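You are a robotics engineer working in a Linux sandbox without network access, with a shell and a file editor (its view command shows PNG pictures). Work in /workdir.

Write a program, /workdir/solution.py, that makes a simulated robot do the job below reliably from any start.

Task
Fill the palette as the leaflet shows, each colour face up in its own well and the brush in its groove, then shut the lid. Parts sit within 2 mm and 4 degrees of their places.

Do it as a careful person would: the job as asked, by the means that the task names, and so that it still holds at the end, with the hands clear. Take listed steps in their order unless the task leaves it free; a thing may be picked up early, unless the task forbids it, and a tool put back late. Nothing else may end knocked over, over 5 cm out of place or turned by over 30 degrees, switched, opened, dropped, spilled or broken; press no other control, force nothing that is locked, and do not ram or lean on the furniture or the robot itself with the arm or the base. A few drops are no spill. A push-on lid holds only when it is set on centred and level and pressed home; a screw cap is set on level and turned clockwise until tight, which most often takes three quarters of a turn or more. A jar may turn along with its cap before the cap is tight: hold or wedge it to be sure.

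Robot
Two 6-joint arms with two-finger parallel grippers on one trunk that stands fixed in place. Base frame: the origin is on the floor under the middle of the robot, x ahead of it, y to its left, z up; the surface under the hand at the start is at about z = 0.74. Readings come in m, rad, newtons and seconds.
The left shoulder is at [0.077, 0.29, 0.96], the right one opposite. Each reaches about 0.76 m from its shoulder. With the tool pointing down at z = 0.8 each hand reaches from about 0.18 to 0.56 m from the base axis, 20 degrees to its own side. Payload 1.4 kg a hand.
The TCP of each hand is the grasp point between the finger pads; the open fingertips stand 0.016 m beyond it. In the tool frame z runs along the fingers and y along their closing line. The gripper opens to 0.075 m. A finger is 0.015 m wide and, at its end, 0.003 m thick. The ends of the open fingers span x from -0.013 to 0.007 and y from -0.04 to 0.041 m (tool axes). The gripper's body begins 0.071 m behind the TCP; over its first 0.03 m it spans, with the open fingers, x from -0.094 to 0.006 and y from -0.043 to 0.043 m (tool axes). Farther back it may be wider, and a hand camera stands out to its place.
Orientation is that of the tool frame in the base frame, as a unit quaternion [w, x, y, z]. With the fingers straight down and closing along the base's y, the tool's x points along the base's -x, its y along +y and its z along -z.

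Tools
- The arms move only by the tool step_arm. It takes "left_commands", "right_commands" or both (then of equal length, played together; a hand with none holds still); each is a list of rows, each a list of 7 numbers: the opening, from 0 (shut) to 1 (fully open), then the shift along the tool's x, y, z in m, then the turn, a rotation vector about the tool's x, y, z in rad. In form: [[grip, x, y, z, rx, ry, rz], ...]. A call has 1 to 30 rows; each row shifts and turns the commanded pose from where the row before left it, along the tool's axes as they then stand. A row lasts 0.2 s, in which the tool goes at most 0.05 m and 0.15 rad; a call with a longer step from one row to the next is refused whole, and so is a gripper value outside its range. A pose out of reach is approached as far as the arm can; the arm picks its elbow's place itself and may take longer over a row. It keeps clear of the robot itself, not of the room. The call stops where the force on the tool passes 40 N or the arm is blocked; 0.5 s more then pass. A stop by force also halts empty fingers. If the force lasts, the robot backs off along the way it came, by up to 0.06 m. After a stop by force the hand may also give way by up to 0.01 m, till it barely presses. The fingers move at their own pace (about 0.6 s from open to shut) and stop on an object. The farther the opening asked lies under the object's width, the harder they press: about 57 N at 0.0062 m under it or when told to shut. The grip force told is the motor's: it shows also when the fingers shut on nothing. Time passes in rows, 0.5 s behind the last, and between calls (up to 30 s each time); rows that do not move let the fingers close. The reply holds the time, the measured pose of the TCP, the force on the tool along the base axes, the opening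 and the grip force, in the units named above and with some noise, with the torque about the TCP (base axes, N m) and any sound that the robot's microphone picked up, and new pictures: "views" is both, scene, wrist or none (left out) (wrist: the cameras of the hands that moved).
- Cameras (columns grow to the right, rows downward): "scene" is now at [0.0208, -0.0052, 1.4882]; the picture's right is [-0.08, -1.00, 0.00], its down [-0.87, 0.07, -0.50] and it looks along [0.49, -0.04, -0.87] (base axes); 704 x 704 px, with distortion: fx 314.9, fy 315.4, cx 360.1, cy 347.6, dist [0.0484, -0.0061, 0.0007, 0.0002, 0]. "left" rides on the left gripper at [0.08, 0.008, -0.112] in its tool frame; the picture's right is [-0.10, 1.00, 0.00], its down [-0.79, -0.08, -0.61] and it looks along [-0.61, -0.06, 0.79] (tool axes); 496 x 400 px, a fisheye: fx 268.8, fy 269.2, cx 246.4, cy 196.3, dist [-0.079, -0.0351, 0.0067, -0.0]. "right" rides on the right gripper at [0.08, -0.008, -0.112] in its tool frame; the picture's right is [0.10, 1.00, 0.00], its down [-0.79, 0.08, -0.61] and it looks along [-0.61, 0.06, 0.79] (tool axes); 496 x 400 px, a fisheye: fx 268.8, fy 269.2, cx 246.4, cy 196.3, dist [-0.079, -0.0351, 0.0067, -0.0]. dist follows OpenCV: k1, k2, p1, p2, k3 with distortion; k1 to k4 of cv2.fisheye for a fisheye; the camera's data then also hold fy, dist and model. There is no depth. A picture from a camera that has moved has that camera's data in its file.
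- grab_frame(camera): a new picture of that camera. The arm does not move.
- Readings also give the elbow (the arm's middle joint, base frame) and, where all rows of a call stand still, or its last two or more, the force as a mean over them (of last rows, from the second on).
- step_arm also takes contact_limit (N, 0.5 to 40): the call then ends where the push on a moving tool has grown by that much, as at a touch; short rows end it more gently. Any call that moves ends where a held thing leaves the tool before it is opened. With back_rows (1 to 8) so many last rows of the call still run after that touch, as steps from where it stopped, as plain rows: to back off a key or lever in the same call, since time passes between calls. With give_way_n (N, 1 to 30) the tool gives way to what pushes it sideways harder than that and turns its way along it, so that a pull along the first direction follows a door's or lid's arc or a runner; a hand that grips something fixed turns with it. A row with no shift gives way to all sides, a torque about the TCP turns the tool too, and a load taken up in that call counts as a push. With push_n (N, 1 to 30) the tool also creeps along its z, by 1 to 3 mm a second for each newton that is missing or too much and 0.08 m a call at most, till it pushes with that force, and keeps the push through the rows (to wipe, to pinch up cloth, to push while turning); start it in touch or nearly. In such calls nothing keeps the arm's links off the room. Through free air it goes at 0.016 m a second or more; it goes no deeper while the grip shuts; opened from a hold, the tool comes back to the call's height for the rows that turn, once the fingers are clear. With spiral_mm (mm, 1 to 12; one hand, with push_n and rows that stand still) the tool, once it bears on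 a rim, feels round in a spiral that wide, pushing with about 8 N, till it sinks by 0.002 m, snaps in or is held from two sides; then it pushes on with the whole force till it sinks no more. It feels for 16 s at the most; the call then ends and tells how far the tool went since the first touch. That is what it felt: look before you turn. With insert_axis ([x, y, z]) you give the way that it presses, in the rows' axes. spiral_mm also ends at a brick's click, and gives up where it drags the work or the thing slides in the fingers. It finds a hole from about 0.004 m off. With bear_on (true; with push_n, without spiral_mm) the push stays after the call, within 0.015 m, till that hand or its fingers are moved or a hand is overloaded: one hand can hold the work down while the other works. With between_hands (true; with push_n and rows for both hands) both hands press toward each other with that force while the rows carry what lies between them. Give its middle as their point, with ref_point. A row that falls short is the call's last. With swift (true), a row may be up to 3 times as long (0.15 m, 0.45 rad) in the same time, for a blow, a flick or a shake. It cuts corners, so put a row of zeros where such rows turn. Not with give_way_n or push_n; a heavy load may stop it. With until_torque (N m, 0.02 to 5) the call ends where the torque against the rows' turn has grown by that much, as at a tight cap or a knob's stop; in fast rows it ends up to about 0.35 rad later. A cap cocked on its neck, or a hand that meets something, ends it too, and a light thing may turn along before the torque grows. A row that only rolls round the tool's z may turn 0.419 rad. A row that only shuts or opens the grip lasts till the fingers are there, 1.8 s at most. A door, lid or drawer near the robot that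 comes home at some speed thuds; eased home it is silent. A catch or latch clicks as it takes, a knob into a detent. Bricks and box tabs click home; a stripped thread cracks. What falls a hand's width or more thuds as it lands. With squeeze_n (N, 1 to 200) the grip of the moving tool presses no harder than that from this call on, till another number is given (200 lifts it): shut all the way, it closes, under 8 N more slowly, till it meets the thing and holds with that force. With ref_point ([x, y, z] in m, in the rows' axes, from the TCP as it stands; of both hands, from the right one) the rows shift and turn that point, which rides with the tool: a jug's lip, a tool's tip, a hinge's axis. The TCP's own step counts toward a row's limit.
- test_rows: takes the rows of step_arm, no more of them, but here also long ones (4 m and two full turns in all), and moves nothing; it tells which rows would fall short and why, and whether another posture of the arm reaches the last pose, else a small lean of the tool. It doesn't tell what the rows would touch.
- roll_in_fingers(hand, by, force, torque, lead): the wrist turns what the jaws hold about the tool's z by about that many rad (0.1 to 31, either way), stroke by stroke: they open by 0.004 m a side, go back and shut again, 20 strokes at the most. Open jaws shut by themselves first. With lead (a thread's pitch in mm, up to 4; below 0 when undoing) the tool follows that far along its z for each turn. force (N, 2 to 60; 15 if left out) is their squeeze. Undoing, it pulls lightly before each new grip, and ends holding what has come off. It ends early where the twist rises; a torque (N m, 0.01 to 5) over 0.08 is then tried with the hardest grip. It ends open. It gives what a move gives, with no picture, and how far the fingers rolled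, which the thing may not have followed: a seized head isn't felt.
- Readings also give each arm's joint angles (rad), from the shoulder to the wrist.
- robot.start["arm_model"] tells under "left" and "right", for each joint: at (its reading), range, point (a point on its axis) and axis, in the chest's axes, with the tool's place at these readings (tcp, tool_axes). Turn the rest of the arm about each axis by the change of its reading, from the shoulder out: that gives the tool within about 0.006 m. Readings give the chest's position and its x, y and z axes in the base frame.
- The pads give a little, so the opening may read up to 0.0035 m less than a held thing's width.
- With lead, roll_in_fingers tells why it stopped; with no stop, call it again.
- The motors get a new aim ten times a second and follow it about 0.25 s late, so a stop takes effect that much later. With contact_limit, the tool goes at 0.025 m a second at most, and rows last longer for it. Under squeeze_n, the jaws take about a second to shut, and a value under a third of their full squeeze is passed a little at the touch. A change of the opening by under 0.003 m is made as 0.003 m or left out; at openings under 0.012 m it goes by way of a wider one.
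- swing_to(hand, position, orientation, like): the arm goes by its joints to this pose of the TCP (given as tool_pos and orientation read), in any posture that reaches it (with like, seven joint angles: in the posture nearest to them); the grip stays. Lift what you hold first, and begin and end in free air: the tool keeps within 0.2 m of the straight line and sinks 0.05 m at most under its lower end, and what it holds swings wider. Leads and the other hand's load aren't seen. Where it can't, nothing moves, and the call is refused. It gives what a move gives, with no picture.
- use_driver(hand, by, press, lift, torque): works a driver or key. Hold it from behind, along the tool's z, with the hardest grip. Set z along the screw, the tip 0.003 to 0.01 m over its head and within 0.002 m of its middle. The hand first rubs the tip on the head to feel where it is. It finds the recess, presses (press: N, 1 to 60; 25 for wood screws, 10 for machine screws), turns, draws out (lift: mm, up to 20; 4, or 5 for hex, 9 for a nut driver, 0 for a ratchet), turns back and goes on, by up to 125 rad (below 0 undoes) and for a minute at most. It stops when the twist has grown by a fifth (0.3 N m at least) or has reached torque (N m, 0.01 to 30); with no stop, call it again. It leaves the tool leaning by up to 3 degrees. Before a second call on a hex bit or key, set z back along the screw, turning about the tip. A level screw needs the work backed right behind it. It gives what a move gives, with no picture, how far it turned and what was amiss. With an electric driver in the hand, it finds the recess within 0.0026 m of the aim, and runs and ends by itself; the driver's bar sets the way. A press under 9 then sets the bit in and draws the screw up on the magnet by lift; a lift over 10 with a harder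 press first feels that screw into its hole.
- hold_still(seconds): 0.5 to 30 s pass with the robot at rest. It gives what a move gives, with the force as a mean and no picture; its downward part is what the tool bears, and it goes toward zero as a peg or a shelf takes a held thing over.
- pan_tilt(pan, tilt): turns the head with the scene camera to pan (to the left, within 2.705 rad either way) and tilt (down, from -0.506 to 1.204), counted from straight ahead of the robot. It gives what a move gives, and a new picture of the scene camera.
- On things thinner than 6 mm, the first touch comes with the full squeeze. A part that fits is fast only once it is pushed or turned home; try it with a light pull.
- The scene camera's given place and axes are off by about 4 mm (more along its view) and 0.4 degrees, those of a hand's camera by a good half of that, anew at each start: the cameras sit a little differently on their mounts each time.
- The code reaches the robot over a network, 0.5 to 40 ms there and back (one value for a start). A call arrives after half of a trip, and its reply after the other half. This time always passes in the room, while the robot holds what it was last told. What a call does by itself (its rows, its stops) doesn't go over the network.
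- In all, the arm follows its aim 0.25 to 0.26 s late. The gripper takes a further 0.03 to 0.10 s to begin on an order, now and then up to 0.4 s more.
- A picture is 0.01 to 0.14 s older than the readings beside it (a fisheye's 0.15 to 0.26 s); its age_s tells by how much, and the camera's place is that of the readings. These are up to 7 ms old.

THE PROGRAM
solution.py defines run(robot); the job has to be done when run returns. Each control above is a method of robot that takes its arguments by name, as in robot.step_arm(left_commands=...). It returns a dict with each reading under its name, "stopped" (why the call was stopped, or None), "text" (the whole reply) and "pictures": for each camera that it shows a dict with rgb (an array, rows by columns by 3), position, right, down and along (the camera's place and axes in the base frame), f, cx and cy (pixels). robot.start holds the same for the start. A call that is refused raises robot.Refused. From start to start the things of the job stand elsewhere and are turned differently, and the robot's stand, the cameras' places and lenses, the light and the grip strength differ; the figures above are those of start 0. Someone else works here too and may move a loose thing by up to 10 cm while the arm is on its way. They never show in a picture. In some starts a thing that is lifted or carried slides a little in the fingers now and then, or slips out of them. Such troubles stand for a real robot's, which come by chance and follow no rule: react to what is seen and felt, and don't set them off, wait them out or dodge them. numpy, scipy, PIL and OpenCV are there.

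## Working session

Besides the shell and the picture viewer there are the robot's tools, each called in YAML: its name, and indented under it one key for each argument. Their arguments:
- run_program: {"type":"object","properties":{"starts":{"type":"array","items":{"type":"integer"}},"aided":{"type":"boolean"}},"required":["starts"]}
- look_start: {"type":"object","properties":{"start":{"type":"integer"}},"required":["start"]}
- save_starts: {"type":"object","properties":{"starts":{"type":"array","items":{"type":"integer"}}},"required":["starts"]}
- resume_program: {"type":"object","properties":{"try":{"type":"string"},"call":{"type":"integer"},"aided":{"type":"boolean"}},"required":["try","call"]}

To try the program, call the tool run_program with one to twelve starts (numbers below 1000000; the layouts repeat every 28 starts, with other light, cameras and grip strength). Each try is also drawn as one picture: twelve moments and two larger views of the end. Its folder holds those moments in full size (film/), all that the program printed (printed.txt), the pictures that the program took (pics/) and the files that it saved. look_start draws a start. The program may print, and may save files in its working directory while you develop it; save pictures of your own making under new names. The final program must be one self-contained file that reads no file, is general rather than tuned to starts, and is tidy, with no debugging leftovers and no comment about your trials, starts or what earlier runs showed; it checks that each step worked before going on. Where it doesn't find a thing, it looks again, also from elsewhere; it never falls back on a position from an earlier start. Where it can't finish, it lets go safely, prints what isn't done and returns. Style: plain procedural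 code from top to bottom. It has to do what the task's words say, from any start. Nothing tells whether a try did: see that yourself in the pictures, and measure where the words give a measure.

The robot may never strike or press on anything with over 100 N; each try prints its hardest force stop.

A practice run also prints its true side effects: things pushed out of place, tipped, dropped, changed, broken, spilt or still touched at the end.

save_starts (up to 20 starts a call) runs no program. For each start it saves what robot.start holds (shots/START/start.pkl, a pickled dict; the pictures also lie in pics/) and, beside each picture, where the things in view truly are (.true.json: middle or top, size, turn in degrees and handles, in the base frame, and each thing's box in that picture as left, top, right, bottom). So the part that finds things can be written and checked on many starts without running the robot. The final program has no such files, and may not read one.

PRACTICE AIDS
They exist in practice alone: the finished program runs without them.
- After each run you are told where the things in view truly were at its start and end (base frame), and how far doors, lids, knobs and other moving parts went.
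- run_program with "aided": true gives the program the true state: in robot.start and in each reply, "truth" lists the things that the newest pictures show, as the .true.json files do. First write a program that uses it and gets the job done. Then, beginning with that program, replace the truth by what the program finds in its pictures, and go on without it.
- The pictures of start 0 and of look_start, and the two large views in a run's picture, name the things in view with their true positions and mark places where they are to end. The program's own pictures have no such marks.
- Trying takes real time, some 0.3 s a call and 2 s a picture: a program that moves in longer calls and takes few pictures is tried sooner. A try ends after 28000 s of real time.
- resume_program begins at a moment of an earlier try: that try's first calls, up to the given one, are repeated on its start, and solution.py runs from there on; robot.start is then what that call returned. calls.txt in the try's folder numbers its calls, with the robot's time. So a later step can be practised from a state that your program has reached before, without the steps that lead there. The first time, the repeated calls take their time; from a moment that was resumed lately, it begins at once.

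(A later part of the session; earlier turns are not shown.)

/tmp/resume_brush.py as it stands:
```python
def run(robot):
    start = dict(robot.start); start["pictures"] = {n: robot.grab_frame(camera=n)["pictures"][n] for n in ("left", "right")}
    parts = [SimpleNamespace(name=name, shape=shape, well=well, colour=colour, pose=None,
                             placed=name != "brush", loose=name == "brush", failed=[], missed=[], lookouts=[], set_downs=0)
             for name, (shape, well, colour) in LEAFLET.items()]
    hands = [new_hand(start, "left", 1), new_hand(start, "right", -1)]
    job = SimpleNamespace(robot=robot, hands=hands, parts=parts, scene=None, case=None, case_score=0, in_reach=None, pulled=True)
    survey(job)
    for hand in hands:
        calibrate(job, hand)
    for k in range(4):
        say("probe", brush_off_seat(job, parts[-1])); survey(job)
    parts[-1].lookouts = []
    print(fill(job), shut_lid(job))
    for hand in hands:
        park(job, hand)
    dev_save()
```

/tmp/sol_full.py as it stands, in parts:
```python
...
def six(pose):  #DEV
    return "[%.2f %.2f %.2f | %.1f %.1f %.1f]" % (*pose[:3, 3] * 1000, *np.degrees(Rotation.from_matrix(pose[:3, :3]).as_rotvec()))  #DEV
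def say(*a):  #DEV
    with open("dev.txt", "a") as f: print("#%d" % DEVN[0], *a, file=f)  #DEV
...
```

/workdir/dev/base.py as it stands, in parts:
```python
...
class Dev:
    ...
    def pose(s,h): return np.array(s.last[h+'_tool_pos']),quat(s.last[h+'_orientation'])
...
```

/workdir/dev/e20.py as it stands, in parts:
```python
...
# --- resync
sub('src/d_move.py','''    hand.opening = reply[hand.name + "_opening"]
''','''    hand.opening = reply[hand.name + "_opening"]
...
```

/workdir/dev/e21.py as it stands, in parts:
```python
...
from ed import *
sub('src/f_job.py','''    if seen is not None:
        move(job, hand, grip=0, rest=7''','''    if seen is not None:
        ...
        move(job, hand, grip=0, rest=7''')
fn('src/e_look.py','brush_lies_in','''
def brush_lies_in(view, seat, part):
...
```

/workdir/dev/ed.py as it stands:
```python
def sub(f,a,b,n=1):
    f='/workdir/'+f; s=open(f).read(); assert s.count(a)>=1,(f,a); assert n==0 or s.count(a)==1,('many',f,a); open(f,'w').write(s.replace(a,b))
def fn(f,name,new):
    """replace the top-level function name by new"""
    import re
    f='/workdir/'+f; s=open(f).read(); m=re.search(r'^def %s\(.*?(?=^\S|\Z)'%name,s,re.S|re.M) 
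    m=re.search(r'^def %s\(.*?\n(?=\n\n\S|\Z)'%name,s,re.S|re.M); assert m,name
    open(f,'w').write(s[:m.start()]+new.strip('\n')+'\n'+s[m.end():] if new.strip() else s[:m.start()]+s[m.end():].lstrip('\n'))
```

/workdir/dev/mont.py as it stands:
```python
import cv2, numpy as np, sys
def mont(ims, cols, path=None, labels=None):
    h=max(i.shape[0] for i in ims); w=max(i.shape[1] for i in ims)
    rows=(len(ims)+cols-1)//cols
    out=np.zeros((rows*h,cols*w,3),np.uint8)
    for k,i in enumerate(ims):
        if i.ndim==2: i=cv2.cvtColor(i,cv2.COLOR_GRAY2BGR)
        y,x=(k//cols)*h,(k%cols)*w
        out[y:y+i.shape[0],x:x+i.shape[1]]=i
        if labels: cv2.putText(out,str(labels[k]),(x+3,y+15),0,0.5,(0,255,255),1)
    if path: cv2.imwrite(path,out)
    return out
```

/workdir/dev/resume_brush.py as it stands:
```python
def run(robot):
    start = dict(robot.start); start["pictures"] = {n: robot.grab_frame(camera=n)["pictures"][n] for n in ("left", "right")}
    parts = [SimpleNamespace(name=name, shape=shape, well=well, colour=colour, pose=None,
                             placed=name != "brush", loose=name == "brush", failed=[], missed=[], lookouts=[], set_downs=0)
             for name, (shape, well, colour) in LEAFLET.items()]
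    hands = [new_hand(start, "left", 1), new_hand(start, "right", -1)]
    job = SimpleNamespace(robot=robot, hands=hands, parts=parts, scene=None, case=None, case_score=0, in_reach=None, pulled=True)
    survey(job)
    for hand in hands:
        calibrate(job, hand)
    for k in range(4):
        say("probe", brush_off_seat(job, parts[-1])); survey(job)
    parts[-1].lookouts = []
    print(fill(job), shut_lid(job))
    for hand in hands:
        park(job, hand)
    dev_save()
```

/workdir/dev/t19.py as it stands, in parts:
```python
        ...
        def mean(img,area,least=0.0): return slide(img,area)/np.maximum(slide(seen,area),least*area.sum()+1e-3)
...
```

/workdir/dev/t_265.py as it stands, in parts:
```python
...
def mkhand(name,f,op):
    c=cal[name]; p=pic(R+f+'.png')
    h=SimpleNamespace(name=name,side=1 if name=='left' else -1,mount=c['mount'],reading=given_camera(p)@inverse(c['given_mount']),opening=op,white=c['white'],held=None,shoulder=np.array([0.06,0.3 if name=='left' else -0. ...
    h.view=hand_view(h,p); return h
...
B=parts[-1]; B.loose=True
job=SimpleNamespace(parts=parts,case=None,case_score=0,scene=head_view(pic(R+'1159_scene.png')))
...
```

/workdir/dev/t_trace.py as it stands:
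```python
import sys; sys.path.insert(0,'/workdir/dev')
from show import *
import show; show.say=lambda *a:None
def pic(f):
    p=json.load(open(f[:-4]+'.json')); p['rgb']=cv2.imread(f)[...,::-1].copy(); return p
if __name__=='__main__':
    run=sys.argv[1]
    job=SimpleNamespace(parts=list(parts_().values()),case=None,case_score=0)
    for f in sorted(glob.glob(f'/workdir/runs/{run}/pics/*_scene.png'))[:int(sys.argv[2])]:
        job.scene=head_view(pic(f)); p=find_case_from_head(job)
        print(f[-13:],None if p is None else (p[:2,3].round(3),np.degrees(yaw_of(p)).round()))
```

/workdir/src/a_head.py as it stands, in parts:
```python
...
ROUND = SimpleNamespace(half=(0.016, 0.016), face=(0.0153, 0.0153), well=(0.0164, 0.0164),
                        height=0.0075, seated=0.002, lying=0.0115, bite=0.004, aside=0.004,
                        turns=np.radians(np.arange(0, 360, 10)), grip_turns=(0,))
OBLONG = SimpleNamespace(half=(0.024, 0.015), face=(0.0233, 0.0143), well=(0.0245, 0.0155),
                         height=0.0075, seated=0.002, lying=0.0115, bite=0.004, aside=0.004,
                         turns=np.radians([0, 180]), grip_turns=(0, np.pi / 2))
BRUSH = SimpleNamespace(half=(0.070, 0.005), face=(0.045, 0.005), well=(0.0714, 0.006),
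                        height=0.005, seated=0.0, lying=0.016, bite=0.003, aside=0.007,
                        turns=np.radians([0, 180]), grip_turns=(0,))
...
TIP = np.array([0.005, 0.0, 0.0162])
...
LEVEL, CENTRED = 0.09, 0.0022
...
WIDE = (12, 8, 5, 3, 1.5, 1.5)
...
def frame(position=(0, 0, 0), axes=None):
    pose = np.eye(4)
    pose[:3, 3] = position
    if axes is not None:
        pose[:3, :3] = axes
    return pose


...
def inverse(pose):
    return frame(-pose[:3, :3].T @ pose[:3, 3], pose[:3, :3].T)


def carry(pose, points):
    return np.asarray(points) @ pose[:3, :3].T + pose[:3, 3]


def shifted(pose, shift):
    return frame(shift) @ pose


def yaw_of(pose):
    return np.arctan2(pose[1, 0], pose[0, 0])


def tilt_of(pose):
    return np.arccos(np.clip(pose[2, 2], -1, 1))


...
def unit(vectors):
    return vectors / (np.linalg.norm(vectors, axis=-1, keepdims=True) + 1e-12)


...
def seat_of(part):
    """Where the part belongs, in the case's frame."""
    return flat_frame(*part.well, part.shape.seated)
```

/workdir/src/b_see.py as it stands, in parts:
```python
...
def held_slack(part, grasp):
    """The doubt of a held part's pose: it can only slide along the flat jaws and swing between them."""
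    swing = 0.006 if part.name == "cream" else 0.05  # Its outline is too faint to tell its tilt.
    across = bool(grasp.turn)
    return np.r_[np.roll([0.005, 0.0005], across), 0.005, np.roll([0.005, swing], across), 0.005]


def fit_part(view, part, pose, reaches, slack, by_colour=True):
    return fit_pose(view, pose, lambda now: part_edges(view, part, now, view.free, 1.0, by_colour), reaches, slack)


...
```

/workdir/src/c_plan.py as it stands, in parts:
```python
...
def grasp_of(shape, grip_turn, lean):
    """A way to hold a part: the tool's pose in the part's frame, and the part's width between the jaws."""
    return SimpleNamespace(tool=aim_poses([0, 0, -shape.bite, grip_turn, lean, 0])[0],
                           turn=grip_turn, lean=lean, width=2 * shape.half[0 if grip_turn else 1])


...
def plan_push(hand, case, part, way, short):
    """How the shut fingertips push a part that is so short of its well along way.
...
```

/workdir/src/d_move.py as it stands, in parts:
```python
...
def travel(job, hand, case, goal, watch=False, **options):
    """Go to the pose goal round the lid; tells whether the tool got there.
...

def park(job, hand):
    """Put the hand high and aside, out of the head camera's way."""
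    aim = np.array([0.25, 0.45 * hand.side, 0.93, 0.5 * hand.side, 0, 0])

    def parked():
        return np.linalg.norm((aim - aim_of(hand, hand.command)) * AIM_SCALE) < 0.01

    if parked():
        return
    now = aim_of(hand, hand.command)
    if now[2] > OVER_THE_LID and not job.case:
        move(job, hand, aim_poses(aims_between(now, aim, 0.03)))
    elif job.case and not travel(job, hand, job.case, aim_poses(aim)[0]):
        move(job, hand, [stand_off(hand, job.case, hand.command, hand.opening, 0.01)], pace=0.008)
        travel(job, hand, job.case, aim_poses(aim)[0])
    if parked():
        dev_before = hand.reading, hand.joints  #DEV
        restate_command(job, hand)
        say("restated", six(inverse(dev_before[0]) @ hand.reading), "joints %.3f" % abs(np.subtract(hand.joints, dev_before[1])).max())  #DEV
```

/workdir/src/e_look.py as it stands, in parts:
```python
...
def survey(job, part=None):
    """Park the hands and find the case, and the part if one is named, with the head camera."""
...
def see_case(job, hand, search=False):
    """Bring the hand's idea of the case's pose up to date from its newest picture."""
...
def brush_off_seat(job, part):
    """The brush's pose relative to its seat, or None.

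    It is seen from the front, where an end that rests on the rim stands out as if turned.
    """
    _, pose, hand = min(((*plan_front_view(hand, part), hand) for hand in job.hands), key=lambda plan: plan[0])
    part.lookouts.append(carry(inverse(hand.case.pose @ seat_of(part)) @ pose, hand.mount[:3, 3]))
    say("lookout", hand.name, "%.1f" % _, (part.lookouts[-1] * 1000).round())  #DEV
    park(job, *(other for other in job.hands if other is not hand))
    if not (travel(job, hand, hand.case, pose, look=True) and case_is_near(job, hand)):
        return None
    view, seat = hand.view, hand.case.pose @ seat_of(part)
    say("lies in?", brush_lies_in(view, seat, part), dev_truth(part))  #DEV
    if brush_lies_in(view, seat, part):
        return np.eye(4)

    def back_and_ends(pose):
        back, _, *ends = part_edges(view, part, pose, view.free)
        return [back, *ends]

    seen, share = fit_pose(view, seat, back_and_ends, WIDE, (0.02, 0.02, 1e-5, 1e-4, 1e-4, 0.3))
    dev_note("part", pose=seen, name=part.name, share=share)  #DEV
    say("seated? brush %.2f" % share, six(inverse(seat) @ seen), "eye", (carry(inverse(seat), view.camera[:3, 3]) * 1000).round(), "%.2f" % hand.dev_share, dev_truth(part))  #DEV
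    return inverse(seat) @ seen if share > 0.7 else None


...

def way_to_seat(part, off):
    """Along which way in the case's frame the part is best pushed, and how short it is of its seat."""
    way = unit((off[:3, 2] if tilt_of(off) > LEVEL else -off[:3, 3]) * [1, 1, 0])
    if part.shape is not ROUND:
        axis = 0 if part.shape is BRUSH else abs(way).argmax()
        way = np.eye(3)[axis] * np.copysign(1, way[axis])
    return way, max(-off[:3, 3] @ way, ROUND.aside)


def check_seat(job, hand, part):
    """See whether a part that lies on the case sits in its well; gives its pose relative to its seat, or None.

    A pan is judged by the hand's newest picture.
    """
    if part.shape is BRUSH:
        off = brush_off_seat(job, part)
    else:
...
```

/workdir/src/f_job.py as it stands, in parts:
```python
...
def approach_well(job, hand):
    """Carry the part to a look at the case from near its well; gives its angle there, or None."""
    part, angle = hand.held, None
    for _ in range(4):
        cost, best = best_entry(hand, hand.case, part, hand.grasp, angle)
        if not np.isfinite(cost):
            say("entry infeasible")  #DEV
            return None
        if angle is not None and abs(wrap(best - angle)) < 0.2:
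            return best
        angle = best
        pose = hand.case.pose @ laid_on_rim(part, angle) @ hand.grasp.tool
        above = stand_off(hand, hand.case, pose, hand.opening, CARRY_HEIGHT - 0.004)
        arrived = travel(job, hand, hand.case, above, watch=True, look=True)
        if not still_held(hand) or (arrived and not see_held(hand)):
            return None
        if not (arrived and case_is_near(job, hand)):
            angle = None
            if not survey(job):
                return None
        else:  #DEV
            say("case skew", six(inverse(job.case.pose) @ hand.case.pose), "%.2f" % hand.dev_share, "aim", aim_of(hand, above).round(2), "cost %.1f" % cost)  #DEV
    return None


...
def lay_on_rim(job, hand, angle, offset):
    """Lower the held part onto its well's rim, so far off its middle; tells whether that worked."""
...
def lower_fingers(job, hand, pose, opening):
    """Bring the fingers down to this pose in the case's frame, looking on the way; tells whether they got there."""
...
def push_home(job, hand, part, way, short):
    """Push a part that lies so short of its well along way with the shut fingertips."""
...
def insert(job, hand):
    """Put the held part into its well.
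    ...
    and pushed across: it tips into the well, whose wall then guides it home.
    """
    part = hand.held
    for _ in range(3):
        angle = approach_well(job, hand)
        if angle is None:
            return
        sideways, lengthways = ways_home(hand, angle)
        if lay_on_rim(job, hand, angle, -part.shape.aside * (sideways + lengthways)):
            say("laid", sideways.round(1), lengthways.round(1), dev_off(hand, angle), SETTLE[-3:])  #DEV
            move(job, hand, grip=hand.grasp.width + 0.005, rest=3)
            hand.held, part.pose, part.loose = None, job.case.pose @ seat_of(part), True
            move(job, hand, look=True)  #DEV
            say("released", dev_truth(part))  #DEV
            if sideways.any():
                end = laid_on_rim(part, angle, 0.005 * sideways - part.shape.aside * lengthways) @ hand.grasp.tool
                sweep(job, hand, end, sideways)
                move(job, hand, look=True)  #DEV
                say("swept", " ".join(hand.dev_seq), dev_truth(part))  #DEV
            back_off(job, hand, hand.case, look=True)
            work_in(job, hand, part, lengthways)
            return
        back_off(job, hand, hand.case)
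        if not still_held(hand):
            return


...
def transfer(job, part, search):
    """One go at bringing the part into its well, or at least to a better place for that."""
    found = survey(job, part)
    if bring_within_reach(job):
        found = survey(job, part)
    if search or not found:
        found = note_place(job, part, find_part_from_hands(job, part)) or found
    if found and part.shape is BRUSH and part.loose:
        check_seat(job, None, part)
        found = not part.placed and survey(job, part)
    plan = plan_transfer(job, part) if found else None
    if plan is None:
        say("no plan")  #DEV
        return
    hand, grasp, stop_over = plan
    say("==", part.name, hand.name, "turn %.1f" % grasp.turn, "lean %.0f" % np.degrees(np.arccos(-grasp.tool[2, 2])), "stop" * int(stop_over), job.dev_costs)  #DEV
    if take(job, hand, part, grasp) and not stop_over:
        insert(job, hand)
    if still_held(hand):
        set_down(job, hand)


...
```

View /workdir/view/b.png

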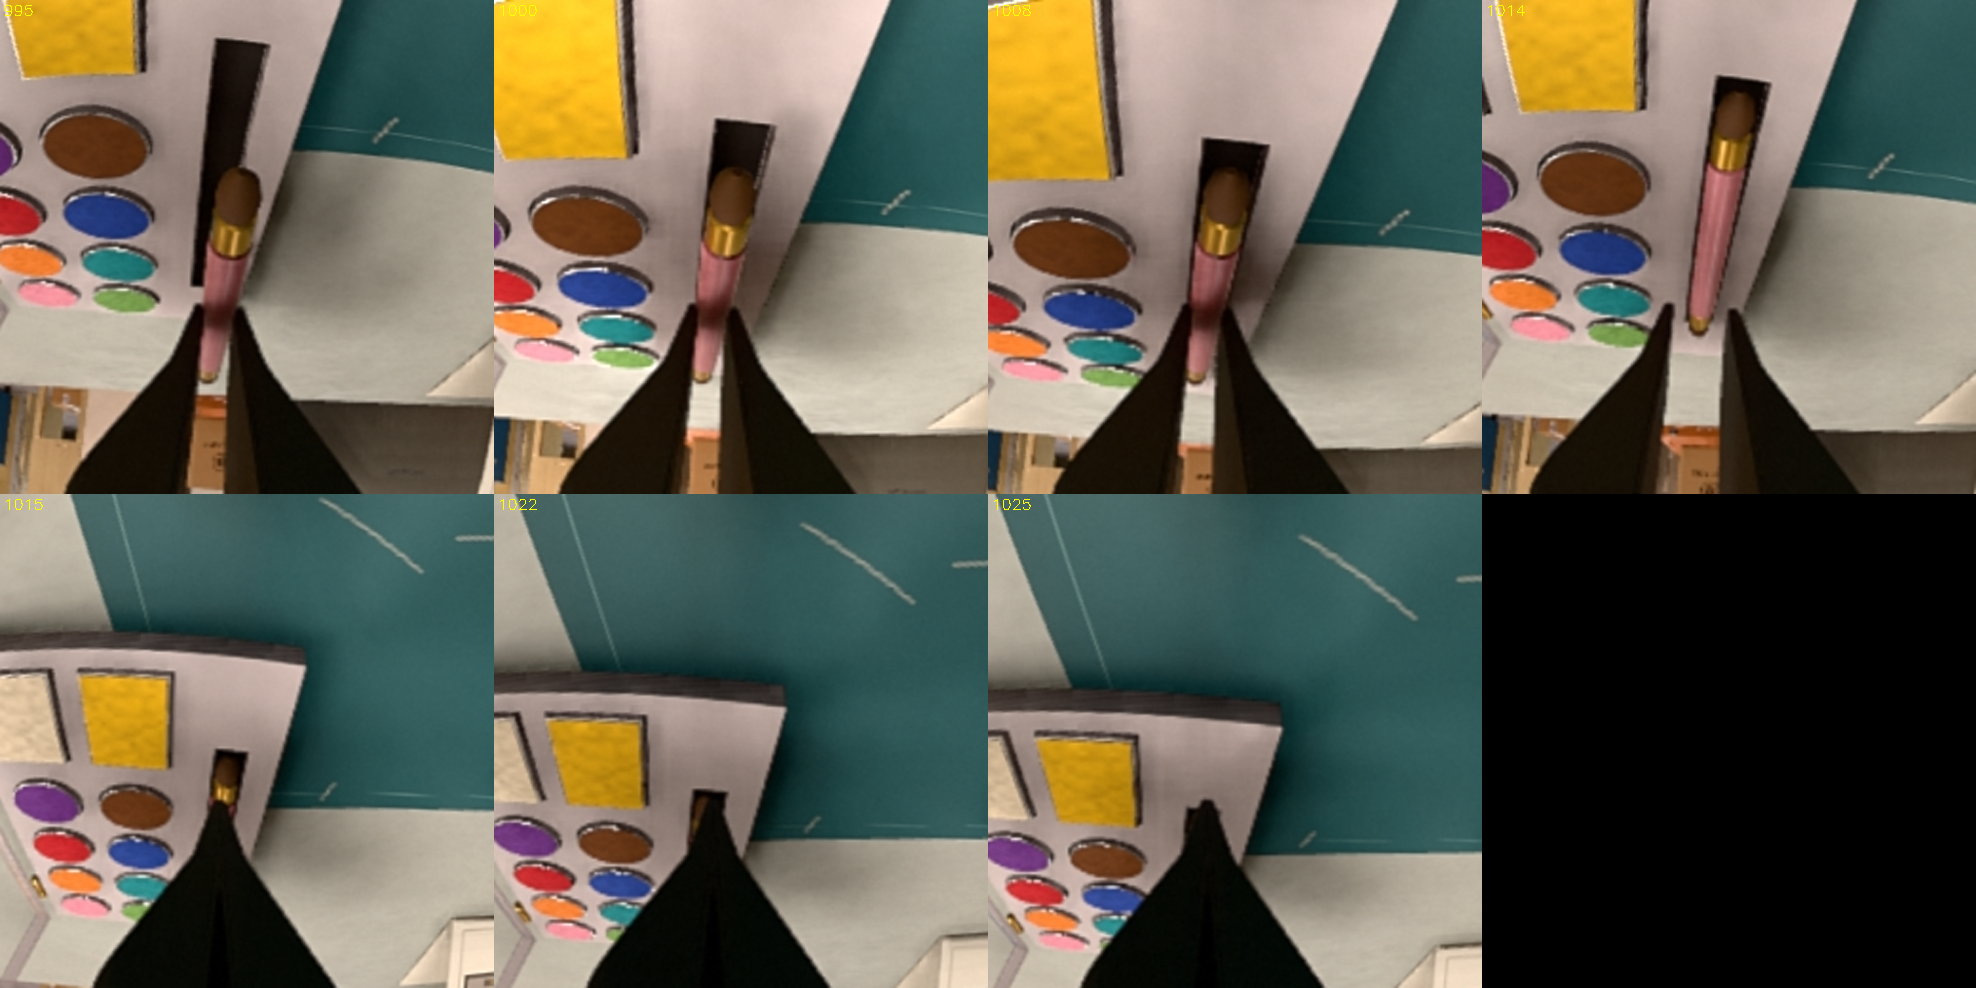

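```bash
cd /workdir; cat > dev/t_blen.py <<'EOF'
import re,glob,numpy as np
rows=[]
for f in sorted(glob.glob('/workdir/runs/0[234]*/dev.txt')):
    T=open(f).read().split('\n'); cur=None
    for i,l in enumerate(T):
        m=re.match(r'#\d+ == (\w+) (\w+) turn \S+ lean (\d+)',l)
        if m: cur=m.groups(); shut=None
        if cur and cur[0]=='brush':
            if ' shut ' in l: shut=l.split(' shut ')[1]
            m=re.match(r'#(\d+) laid \[.*?\] \[(.*?)\] \[(\S+) (\S+) (\S+) \|.*range (\S+)',l)
            if m:
                t=re.search(r'TRUTH \[(.*?)\]',' '.join(T[i+1:i+3]))
                if t: rows.append((int(cur[2]),float(m.group(2).split()[0]),float(m.group(3)),float(t.group(1).split()[0]),float(m.group(6)),f.split('/')[-2],m.group(1),shut))
R=np.array([r[:5] for r in rows])
for lo,hi in ((0,9),(10,19),(20,29),(30,45)):
    s=R[(R[:,0]>=lo)&(R[:,0]<=hi)]; e=(s[:,3]-s[:,2])*s[:,1]
    print(lo,hi,len(s),'error toward push way: mean %.1f sd %.1f max %.1f'%(e.mean(),e.std(),e.max()),'truth short min',(-s[:,3]*s[:,1]).min())
for r in rows:
    if r[0]>=25 or -r[3]*r[1]<4: print(r)
EOF
python dev/t_blen.py
```

```text
0 9 39 error toward push way: mean 1.3 sd 1.1 max 4.5 truth short min -1.0
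10 19 17 error toward push way: mean 1.3 sd 1.8 max 5.4 truth short min -3.0
20 29 21 error toward push way: mean 1.9 sd 1.9 max 5.4 truth short min -1.0
30 45 7 error toward push way: mean 3.8 sd 2.1 max 5.9 truth short min -2.0
(10, 1.0, -4.48, -0.0, -4.5, '023_start11', '213', '0.0086 [0.25 -0.38 -0.95 | -0.9 0.8 -0.2] range 0.4')
(30, -1.0, 4.48, 5.0, -2.2, '023_start13', '195', '0.0084 [-1.81 -0.17 -0.52 | -0.1 0.2 0.2] range -0.7')
(10, 1.0, -2.41, 3.0, -4.5, '023_start16', '178', '0.0086 [-2.54 -0.09 2.18 | 0.2 1.2 -0.6] range -2.2')
(0, -1.0, 4.02, 2.0, -2.9, '024_start116', '210', '0.0087 [1.09 0.13 -1.89 | 0.0 0.9 0.2] range -3.3')
(10, 1.0, -3.55, -2.0, 4.2, '024_start120', '194', '0.0085 [1.18 -0.37 1.35 | 0.1 0.6 -0.3] range -0.2')
(5, 1.0, -3.84, -2.0, 2.3, '024_start122', '187', '0.0088 [-0.54 -0.09 0.84 | 0.0 0.6 -0.2] range 0.5')
(25, -1.0, 5.46, 5.0, 1.7, '024_start127', '202', '0.0084 [-1.66 0.04 -0.31 | 0.6 0.4 -0.3] range -0.4')
(20, -1.0, 4.3, 1.0, 3.0, '024_start129', '242', '0.0086 [-0.90 -0.07 1.32 | -0.3 0.5 -0.3] range -1.5')
(15, 1.0, -3.38, -3.0, 2.6, '024_start133', '175', '0.0087 [-0.67 -0.06 -0.11 | -0.1 0.1 -0.1] range -0.1')
(10, 1.0, -3.81, -2.0, 1.9, '024_start136', '174', '0.0085 [-0.83 -0.03 1.51 | 0.0 0.8 0.1] range -1.5')
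(5, -1.0, 4.07, 2.0, -0.2, '024_start138', '199', '0.0084 [1.49 -0.22 -0.68 | 0.1 -0.9 0.1] range -1.4')
(0, 1.0, -4.96, -3.0, 2.0, '025_start140', '179', '0.0086 [-2.60 -0.12 1.47 | 0.0 0.1 -0.2] range -0.2')
(0, -1.0, 3.45, -1.0, 1.1, '025_start141', '159', '0.0086 [-0.34 -0.13 -0.27 | 0.2 0.5 0.1] range -0.7')
(0, -1.0, 3.57, 3.0, 0.6, '025_start144', '204', '0.0087 [-0.19 -0.03 1.24 | -0.2 1.2 -0.2] range -1.2')
(10, -1.0, 3.92, 1.0, 0.5, '025_start146', '162', '0.0084 [-1.87 -0.21 -0.84 | 0.1 0.4 -0.1] range -1.6')
(0, -1.0, 3.86, 1.0, 0.4, '025_start147', '159', '0.0087 [-0.28 -0.10 0.86 | -0.1 -0.1 -0.2] range -0.5')
(5, -1.0, 3.45, 1.0, -0.8, '025_start154', '148', '0.0085 [0.46 -0.22 -1.54 | 0.4 -0.6 -0.2] range -0.4')
(25, -1.0, 4.26, 4.0, 1.2, '025_start158', '162', '0.0084 [0.66 0.00 0.36 | -0.1 0.7 -0.1] range -1.0')
(20, -1.0, 3.31, 1.0, -4.1, '025_start159', '184', '0.0086 [0.43 -0.33 1.44 | -0.0 -0.1 -0.2] range -0.9')
(5, -1.0, 3.96, 2.0, 2.5, '025_start165', '161', '0.0087 [-0.46 0.04 -0.34 | 0.2 0.2 -0.3] range -0.8')
(0, 1.0, -3.16, -2.0, -1.4, '025_start167', '153', '0.0085 [-0.45 0.07 -0.12 | 0.1 -1.3 -0.4] range 0.5')
(0, -1.0, 4.36, 3.0, -0.7, '027_start144', '182', '0.0087 [-1.09 0.00 -0.17 | 0.0 1.9 0.0] range -1.0')
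(20, -1.0, 4.68, 2.0, -1.4, '027_start145', '176', '0.0085 [1.73 0.00 -0.22 | 0.0 0.5 0.0] range -1.8')
(25, -1.0, 4.56, 3.0, -0.4, '027_start158', '158', '0.0084 [0.45 0.00 0.17 | 0.0 0.5 0.0] range 0.9')
(20, 1.0, -3.57, -1.0, -0.6, '027_start171', '195', '0.0086 [-0.95 0.00 1.58 | 0.0 0.2 0.0] range 1.8')
(0, 1.0, -4.08, -1.0, 1.9, '027_start180', '226', '0.0085 [-0.05 0.00 -1.08 | 0.0 -0.7 0.0] range 0.5')
(25, -1.0, 4.44, -1.0, 1.3, '027_start183', '181', '0.0086 [-0.91 0.00 0.53 | 0.0 0.4 0.0] range 0.0')
(25, -1.0, 4.34, 1.0, 0.6, '027_start185', '207', '0.0084 [1.08 0.00 0.87 | 0.0 0.7 0.0] range -1.2')
(5, -1.0, 2.98, 2.0, 1.8, '027_start188', '155', '0.0087 [1.17 0.00 0.52 | 0.0 0.0 0.0] range -0.6')
(0, -1.0, 3.85, 2.0, 1.4, '028_start116', '193', '0.0087 [-1.71 0.00 1.71 | 0.0 0.9 0.0] range 1.0')
(25, -1.0, 3.93, 3.0, 0.2, '028_start158', '151', '0.0084 [-0.46 0.00 -0.06 | 0.0 0.2 0.0] range -0.1')
(10, 1.0, -4.14, -2.0, 2.5, '028_start178', '163', '0.0086 [-1.17 0.00 0.44 | 0.0 0.6 0.0] range 0.1')
(5, 1.0, -4.43, -3.0, 3.2, '028_start190', '173', '0.0085 [1.52 0.00 0.87 | 0.0 0.5 0.0] range -0.7')
(10, 1.0, -3.77, -3.0, 1.0, '030_start206', '168', '0.0085 [-1.41 0.00 0.97 | 0.0 0.8 0.0] range -0.1')
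(30, -1.0, 3.67, 1.0, 4.9, '030_start209', '189', '0.0084 [0.42 0.00 -0.89 | 0.0 -1.8 0.0] range -2.1')
(30, -1.0, 3.84, -2.0, 4.8, '041_start237', '246', '0.0084 [0.01 0.00 -0.93 | 0.0 0.5 0.0] range -0.6')
(20, -1.0, 3.62, 1.0, -0.9, '041_start243', '211', '0.0086 [0.97 0.00 1.65 | 0.0 -0.3 0.0] range 0.1')
(0, -1.0, 3.75, 2.0, 1.3, '041_start29', '188', '0.0086 [-0.65 0.00 0.58 | 0.0 0.1 0.0] range -0.2')
(5, 1.0, -3.94, -3.0, 2.8, '041_start30', '235', '0.0084 [-0.20 0.00 -0.02 | 0.0 0.2 0.0] range -0.1')
(0, -1.0, 3.84, 2.0, 1.3, '041_start32', '275', '0.0086 [-0.02 0.00 0.47 | 0.0 0.0 0.0] range -0.6')
(0, -1.0, 4.75, 2.0, -0.3, '041_start35', '208', '0.0084 [-0.08 0.00 -0.49 | 0.0 0.6 0.0] range -0.7')
(5, 1.0, -4.46, -3.0, -1.5, '041_start53', '195', '0.0086 [1.55 0.00 -1.38 | 0.0 -0.8 0.0] range -0.9')
(5, -1.0, 4.41, 2.0, -1.1, '041_start54', '232', '0.0086 [0.85 0.00 1.36 | 0.0 -1.6 0.0] range 0.5')
(25, -1.0, 5.29, 3.0, 1.2, '042_start183', '219', '0.0088 [-1.93 0.00 2.03 | 0.0 0.0 0.0] range 1.1')
(30, -1.0, 7.71, 4.0, 4.1, '042_start209', '291', '0.0084 [-0.13 0.00 1.42 | 0.0 -1.0 0.0] range 0.6')
(30, -1.0, 6.62, 2.0, 6.2, '042_start237', '265', '0.0084 [-0.68 0.00 -2.99 | 0.0 3.8 0.0] range -1.2')
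(25, -1.0, 6.48, 3.0, 2.6, '042_start45', '261', '0.0086 [2.07 0.00 2.60 | 0.0 -0.0 0.0] range -0.9')
(30, -1.0, 6.86, 1.0, 5.0, '043_start41', '281', '0.0087 [1.48 0.00 -1.09 | 0.0 -0.8 0.0] range -0.6')
(25, -1.0, 6.13, 5.0, 0.0, '044_start127', '223', '0.0086 [-1.10 0.00 0.85 | 0.0 -0.1 0.0] range -0.3')
(25, -1.0, 6.64, 2.0, 0.4, '045_start101', '238', '0.0087 [0.53 0.00 1.75 | 0.0 0.4 0.0] range -0.0')
(25, -1.0, 7.45, 3.0, 2.2, '045_start129', '237', '0.0086 [0.51 0.00 0.02 | 0.0 0.3 0.0] range -0.6')
(25, -1.0, 5.0, 4.0, 2.5, '045_start45', '240', '0.0086 [0.84 0.00 0.32 | 0.0 -0.6 0.0] range -1.0')
(30, -1.0, 6.76, 2.0, 6.8, '048_start265', '288', '0.0084 [0.21 0.00 0.27 | 0.0 -1.9 0.0] range -1.9')
```

```bash
cd /workdir; cat > dev/t_265e.py <<'EOF'
import sys; sys.path.insert(0,'/workdir/dev')
from t_265 import *
B.loose=False; ims=[]
for n in ['989','992','993','994','995','1000','1008']:
    h=mkhand('right',n+'_right',0.009); h.case=job.case; v=h.view
    out=[]
    for lean in (30,35,40):
      for dx in (-0.012,-0.006,0,0.006):
        g=grasp_of(BRUSH,0,np.radians(lean)); p=v.tool@inverse(g.tool)@frame((dx,0,0))
        q,s=fit_part(v,B,p,WIDE,held_slack(B,g)); t=inverse(q)@v.tool
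        out.append((s,lean,dx,(carry(t,TIP)*1000).round(1),np.degrees(np.arctan2(t[0,2],-t[2,2])).round(1),q))
    out.sort(key=lambda o:-o[0]); print(n,[(round(float(o[0]),2),o[3].tolist(),float(o[4])) for o in out[:3]])
    q=out[0][5]; h.held=B; h.grasp=SimpleNamespace(tool=inverse(q)@v.tool)
    if see_case(job,h,search=True): print('    off seat',six(inverse(h.case.pose@seat_of(B))@q), h.dev_share)
EOF
python dev/t_265e.py; python - <<'EOF'
import sys; sys.path.insert(0,'/workdir/dev')
from t_trace import *
R='/workdir/runs/047_start265/pics/'
ns=['975','981','987','989','992']
mont([cv2.imread(R+n+'_right.png')[20:320,90:410] for n in ns],5,'/workdir/view/b.png',ns)
EOF
```

```text
[599.88 -105.73 751.00 | 0.0 0.0 168.0]
989 [(0.88, [0.0, 0.3, -2.0], 36.9), (0.88, [-0.7, 0.3, -1.7], 36.9), (0.86, [-6.0, 0.2, -2.2], 39.3)]
    off seat [294.46 -29.44 -2.31 | -0.7 1.1 -137.5] 0.7864539935721939
992 [(0.96, [-1.7, 0.2, -1.2], 36.9), (0.96, [-2.5, 0.2, -0.8], 36.7), (0.96, [-1.6, 0.2, -1.3], 36.8)]
    off seat [123.54 -13.87 37.68 | -1.7 0.2 -161.0] 0.9928630902819079
993 [(0.96, [-8.8, -0.1, 1.6], 35.9), (0.96, [-7.3, -0.0, 1.0], 36.2), (0.96, [-7.6, -0.1, 1.1], 36.1)]
    off seat [75.32 -14.31 35.89 | -3.0 0.1 -166.9] 0.982183157144554
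994 [(1.0, [-9.3, -0.2, 1.8], 35.9), (1.0, [-9.6, -0.2, 1.9], 35.8), (0.98, [-8.3, -0.1, 1.3], 36.0)]
    off seat [33.32 -9.61 36.49 | -4.2 0.1 -172.9] 0.9656673715636273
995 [(0.9, [-5.7, 0.1, 0.2], 36.6), (0.88, [-4.5, 0.2, -0.3], 36.8), (0.88, [-5.4, 0.1, 0.1], 36.6)]
    off seat [-4.97 -3.44 36.79 | -3.1 1.2 -179.0] 0.954794916233391
1000 [(0.96, [-8.3, -0.0, 1.5], 35.9), (0.96, [-8.1, -0.0, 1.4], 35.9), (0.96, [-7.6, -0.0, 1.2], 36.0)]
    off seat [-2.18 0.51 12.19 | 1.4 0.2 180.0] 0.9614128821608786
1008 [(0.92, [-11.1, 0.1, 1.1], 37.0), (0.88, [-8.8, -0.0, 1.9], 35.5), (0.86, [-7.4, 0.0, 1.3], 35.6)]
    off seat [-7.59 -0.34 3.17 | 1.9 -0.1 -179.7] 0.9490657022302592
```

```bash
cd /workdir; cat > /tmp/e.py <<'EOF'
import sys; sys.path.insert(0,'/workdir/dev')
from ed import *
sub('src/d_move.py','''def park(job, hand):''','''def park_other(job, hand):
    """Leave the table to this hand."""
    park(job, next(other for other in job.hands if other is not hand))


def park(job, hand):''')
sub('src/e_look.py','''    park(job, *(other for other in job.hands if other is not hand))
''','''    park_other(job, hand)
''')
fn('src/e_look.py','way_to_seat','''
def way_to_seat(part, off):
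    """Along which way in the case's frame the part is best pushed, and how short it is of its seat."""
    way = unit((off[:3, 2] if tilt_of(off) > LEVEL else -off[:3, 3]) * [1, 1, 0])
    if part.shape is BRUSH:  # The end that rests on the rim seems to lie nearer the hinge.
        way = np.eye(3)[0] * np.copysign(1, -off[0, 3] - BRUSH.face[0] * yaw_of(off))
    elif part.shape is OBLONG:
        axis = abs(way).argmax()
        way = np.eye(3)[axis] * np.copysign(1, way[axis])
    return way, max(-off[:3, 3] @ way, ROUND.aside)


def needs_push(part, off):
    """Whether a look has shown the part beside its seat, but near enough to be pushed there."""
    return not part.placed and off is not None and np.linalg.norm(off[:2, 3]) < 0.015
''')
sub('src/f_job.py','''    if not np.isfinite(cost):
        return
    if lower_fingers(job, hand, shifted(pose, -(short''','''    if not np.isfinite(cost):
        return
    park_other(job, hand)
    if lower_fingers(job, hand, shifted(pose, -(short''')
fn('src/f_job.py','work_in','''
def work_in(job, hand, part, way, short):
    """Push a part that lies so short of its well till it is seen to be seated.

    A pan is looked at from where the hand now stands.
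    """
    lookout, opening = inverse(hand.case.pose) @ hand.command, hand.grip
    for _ in range(4):
        if way.any():
            push_home(job, hand, part, way, short)
            if part.shape is not BRUSH:
                travel(job, hand, hand.case, hand.case.pose @ lookout, grip=opening, look=True)
        off = check_seat(job, hand, part)
        if not needs_push(part, off):
            return
        way, short = way_to_seat(part, off)


def rework_brush(job, part):
    """Look again at a brush that lies on the case, and push it home if it is nearly there."""
    off = check_seat(job, None, part)
    if needs_push(part, off):
        way, short = way_to_seat(part, off)
        hand = min(job.hands, key=lambda hand: plan_push(hand, hand.case, part, way, short)[0])
        work_in(job, hand, part, way, short)
''')
sub('src/f_job.py','''        check_seat(job, None, part)
        found = not part.placed''','''        rework_brush(job, part)
        found = not part.placed''')
sub('src/f_job.py','''        if lay_on_rim(job, hand, angle, -part.shape.aside * (sideways + lengthways)):''','''        aside = part.shape.aside
        if part.shape is BRUSH:  # A leaning hand sees it end on, and judges its place along the groove badly.
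            aside += 0.016 * np.sin(hand.grasp.lean) ** 2
        if lay_on_rim(job, hand, angle, -aside * (sideways + lengthways)):''')
sub('src/f_job.py','''0.005 * sideways - part.shape.aside * lengthways)''','''0.005 * sideways - aside * lengthways)''')
sub('src/f_job.py','''            work_in(job, hand, part, lengthways)''','''            work_in(job, hand, part, lengthways, aside)''')
sub('dev/resume_brush.py','''    for k in range(4):
        say("probe", brush_off_seat(job, parts[-1])); survey(job)
    parts[-1].lookouts = []
''','')
EOF
python /tmp/e.py; grep -n "def park_other" -A4 src/d_move.py; python build.py dev/resume_brush.py
```

```text
190:def park_other(job, hand):
191-    """Leave the table to this hand."""
192-    park(job, next(other for other in job.hands if other is not hand))
193-
194-
2067 lines
```

resume_program:
  try: "047_start265"
  call: 1006
  aided: true

```text
start 265: the program ran to its end; ended at 1338 s after 77 calls; force stops 0; side effects: none; picture: runs/050_start265/film.png
truly, at the start (base frame, m): palette case middle [0.587, -0.06, 0.745], turned 176.0 degrees; round colour pan middle [0.48, 0.247, 0.748], turned -93.0 degrees; round colour pan middle [0.537, -0.34, 0.748], turned -85.0 degrees; round colour pan middle [0.544, 0.176, 0.748], turned -93.0 degrees; round colour pan middle [0.473, 0.112, 0.748], turned -93.0 degrees; round colour pan middle [0.477, 0.18, 0.748], turned -93.0 degrees; round colour pan middle [0.548, 0.244, 0.748], turned -93.0 degrees; round colour pan middle [0.519, -0.265, 0.748], turned -16.0 degrees; round colour pan middle [0.541, 0.109, 0.748], turned -93.0 degrees; oblong powder pan middle [0.478, -0.449, 0.748], turned -85.0 degrees; oblong powder pan middle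 [0.545, -0.428, 0.748], turned -85.0 degrees; double-ended brush middle [0.465, -0.322, 0.756], turned -85.0 degrees; face cloth middle [0.546, 0.416, 0.758], its own corners [[0.644, 0.504, 0.756], [0.455, 0.505, 0.747], [0.446, 0.353, 0.747], [0.644, 0.326, 0.751]], 39% lying open; face cloth tray middle [0.545, 0.415, 0.76], turned -90.0 degrees; palette lid middle [0.58, -0.151, 0.81], turned to 108.7 degrees (shut 0.0, open 108.0); pan and brush tray middle [0.505, -0.361, 0.748], turned -85.0 degrees
truly, at the end (base frame, m): palette case middle [0.602, -0.108, 0.745], turned 168.0 degrees; round colour pan middle [0.684, -0.161, 0.75], turned -115.0 degrees; round colour pan middle [0.645, -0.152, 0.75], turned -102.0 degrees; round colour pan middle [0.606, -0.145, 0.75], turned 6.0 degrees; round colour pan middle [0.566, -0.137, 0.75], turned -150.0 degrees; round colour pan middle [0.692, -0.122, 0.75], turned -126.0 degrees; round colour pan middle [0.653, -0.113, 0.75], turned 13.0 degrees; round colour pan middle [0.614, -0.105, 0.75], turned -103.0 degrees; round colour pan middle [0.575, -0.097, 0.75], turned -45.0 degrees; oblong powder pan middle [0.513, -0.126, 0.75], turned -12.0 degrees; oblong powder pan middle [0.521, -0.086, 0.75], turned -12.0 degrees; double-ended brush middle [0.613, -0.066, 0.753], turned -10.0 degrees; pan and brush tray middle [0.503, -0.361, 0.748], turned -84.0 degrees; face cloth middle [0.546, 0.416, 0.758], its own corners [[0.644, 0.504, 0.756], [0.455, 0.505, 0.747], [0.446, 0.353, 0.747], [0.644, 0.326, 0.751]], 39% lying open; face cloth tray middle [0.545, 0.415, 0.76], turned -90.0 degrees; pressed pan tray middle [0.511, 0.178, 0.745], turned -93.0 degrees
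truly, parts that move: palette lid turns from 0 (shut) to 108 (open) degrees: 108.7 at the start, 0.3 to 110 on the way, 0.3 at the end
True True
```

```bash
cd /workdir; cut -c1-170 $(ls -d runs/0*_start265 | tail -1)/dev.txt | grep -vE "^#[0-9]+ +\[|mount|spot case|restated|lies in\? False|lookout|head at" | grep -v "^ " | head -40
```

```text
#1 case at [ 0.6   -0.106] 168.0
#8 hardest 7.8 []
#9 seated? brush 0.87 [-2.69 1.38 -0.00 | -0.0 0.0 -2.1] eye [ 161. -114.   95.] 0.96 TRUTH [-2. -1.  2.] tilt 15
#9 push brush [1. 0. 0.] 4.0 cost 12.3 [ 0.68 -0.08  0.76  0.05  0.79  0.  ] askew -165
#10 watch 0.81 0.81
#11 watch 0.84 0.83
#12 watch 0.81 0.80
#16 pushed (-15.1 0.5 -2.4|1 -1 3) (-15.1 0.5 -3.2|2 -1 6) (-14.3 0.5 -1.9|2 -1 6) (-12.9 1.0 -0.6|1 -2 6) (-10.4 1.2 -0.8|1 -3 6) (-9.0 0.9 -0.2|1 -4 6) (-7.2 -0.6 0.5|2
#17 seated? brush 0.88 [-1.55 0.30 -0.00 | -0.0 0.0 -1.1] eye [ 160. -136.  111.] 0.98 TRUTH [-2. -2.  2.] tilt 15
#17 no plan
#18 lid right 2.9 [ 0.53 -0.22  0.82  0.17  0.35  0.  ] [ 45. -23.  10.]
#20 over lid True 0.93 [ 21.8 -45.9  29.7]
#20 on lid? True [ 20.6 -49.7  16.2]  [6.9 2.9 2.1]
#20    ! 1330.8 right None ['heard: click']
#20 pressed [-4.1 -2.   4.3] heard: click
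```

```bash
cd /workdir; grep "pushed" runs/050_start265/dev.txt; grep -n "dev_seq" src/*.py | cut -c1-220; python dev/show.py 050_start265 "[14,15,16,17]" 3 "(80,80)" x; cat dev/t_brush13.py | head -40
```

```text
#16 pushed (-15.1 0.5 -2.4|1 -1 3) (-15.1 0.5 -3.2|2 -1 6) (-14.3 0.5 -1.9|2 -1 6) (-12.9 1.0 -0.6|1 -2 6) (-10.4 1.2 -0.8|1 -3 6) (-9.0 0.9 -0.2|1 -4 6) (-7.2 -0.6 0.5|2 -3 6) (-4.9 -0.1 0.9|1 -3 5) (-2.7 0.9 -0.2|1 -4 6) (-0.6 0.1 1.4|1 -4 4) (2.3 -0.7 0.1|0 -3 5) TRUTH [-2. -2.  2.] tilt 15
src/d_move.py:158:    hand.dev_seq = []  #DEV
src/d_move.py:163:        hand.dev_seq.append("(%.1f %.1f %.1f|%.0f %.0f %.0f)" % (*np.array([off, pull]).dot(np.c_[way, np.cross(UP, way), UP]).ravel() * 1000,))  #DEV
src/f_job.py:231:        say("pushed", " ".join(hand.dev_seq), dev_truth(part))  #DEV
src/f_job.py:286:                say("swept", " ".join(hand.dev_seq), dev_truth(part))  #DEV
from t_brush import *
se=np.array([s['seated'] for s in S]); R=[]
for s in S:
    sh,d=fit(mk(s,1),s['case']@seat_of(part),0,WIDE); R.append([sh,abs(d).max(),d[:,1].max()])
R=np.array(R); ok=(R[:,0]>.7)&(R[:,1]<3)&(R[:,2]<1.7); print(ok[se].sum(),se.sum(),ok[~se].sum(),np.percentile(R[se,2],[50,90,100]))
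```

View /workdir/view/a.png

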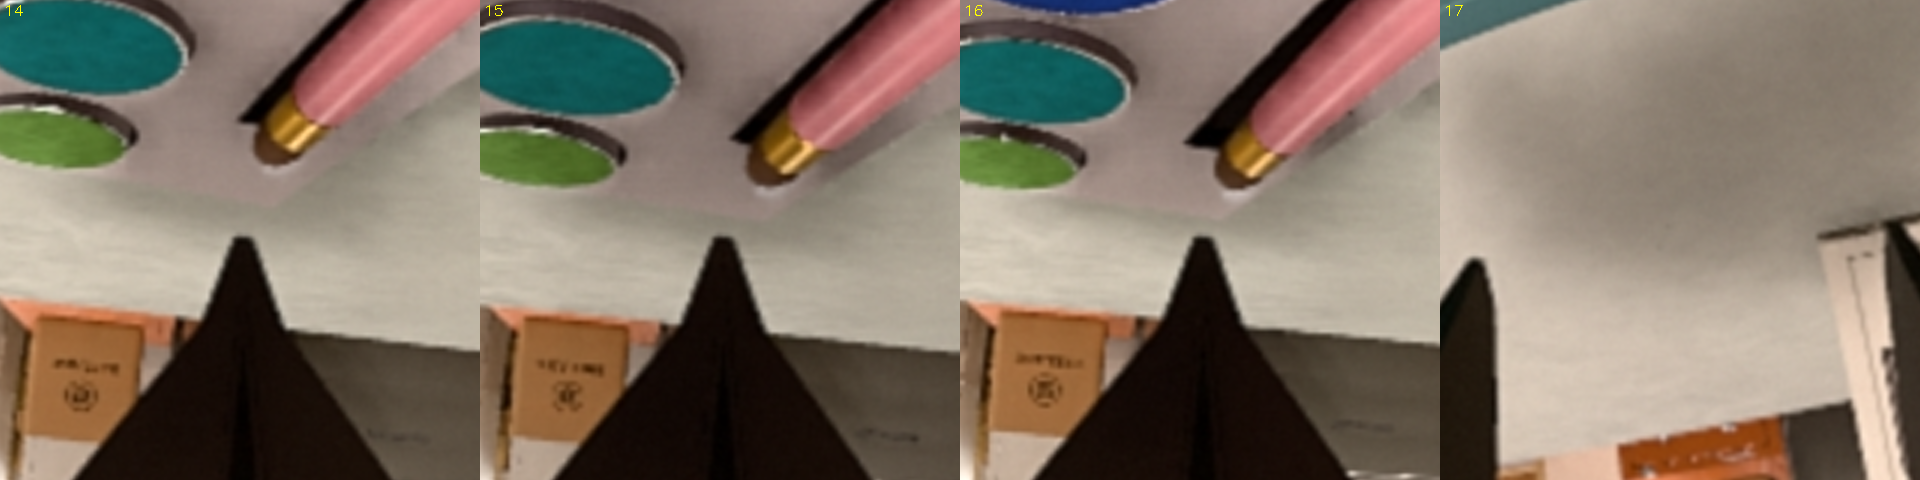

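```bash
cd /workdir; ls; ls src old; wc -l src/*.py; cat build.py
```

```text
__pycache__
build.py
dev
old
pics
runs
shots
solution.py
src
start0
view
old:
final_029.py
final_036.py
final_046.py
src_021
src_025
src_028
src_030
src_033
src_035
src_036
src_042
src_044
src_044b
src_045
src_046

src:
a_head.py
b_see.py
c_plan.py
d_move.py
e_look.py
f_job.py
z_dev.py
  168 src/a_head.py
  438 src/b_see.py
  348 src/c_plan.py
  213 src/d_move.py
  383 src/e_look.py
  451 src/f_job.py
   37 src/z_dev.py
 2038 total
import glob,sys,re
extra=[a for a in sys.argv[1:] if a.endswith('.py')]
final='final' in sys.argv
s='\n\n'.join(open(f).read() for f in sorted(glob.glob('/workdir/src/*.py'))+extra)
if final:
    s='\n'.join(l for l in s.split('\n') if not l.rstrip().endswith('#DEV')).rstrip()+'\n'
    s=re.sub(r'\n{4,}','\n\n\n',s)
open('/workdir/solution.py','w').write(s); compile(s,'solution.py','exec'); print(len(s.split('\n')),'lines')
```

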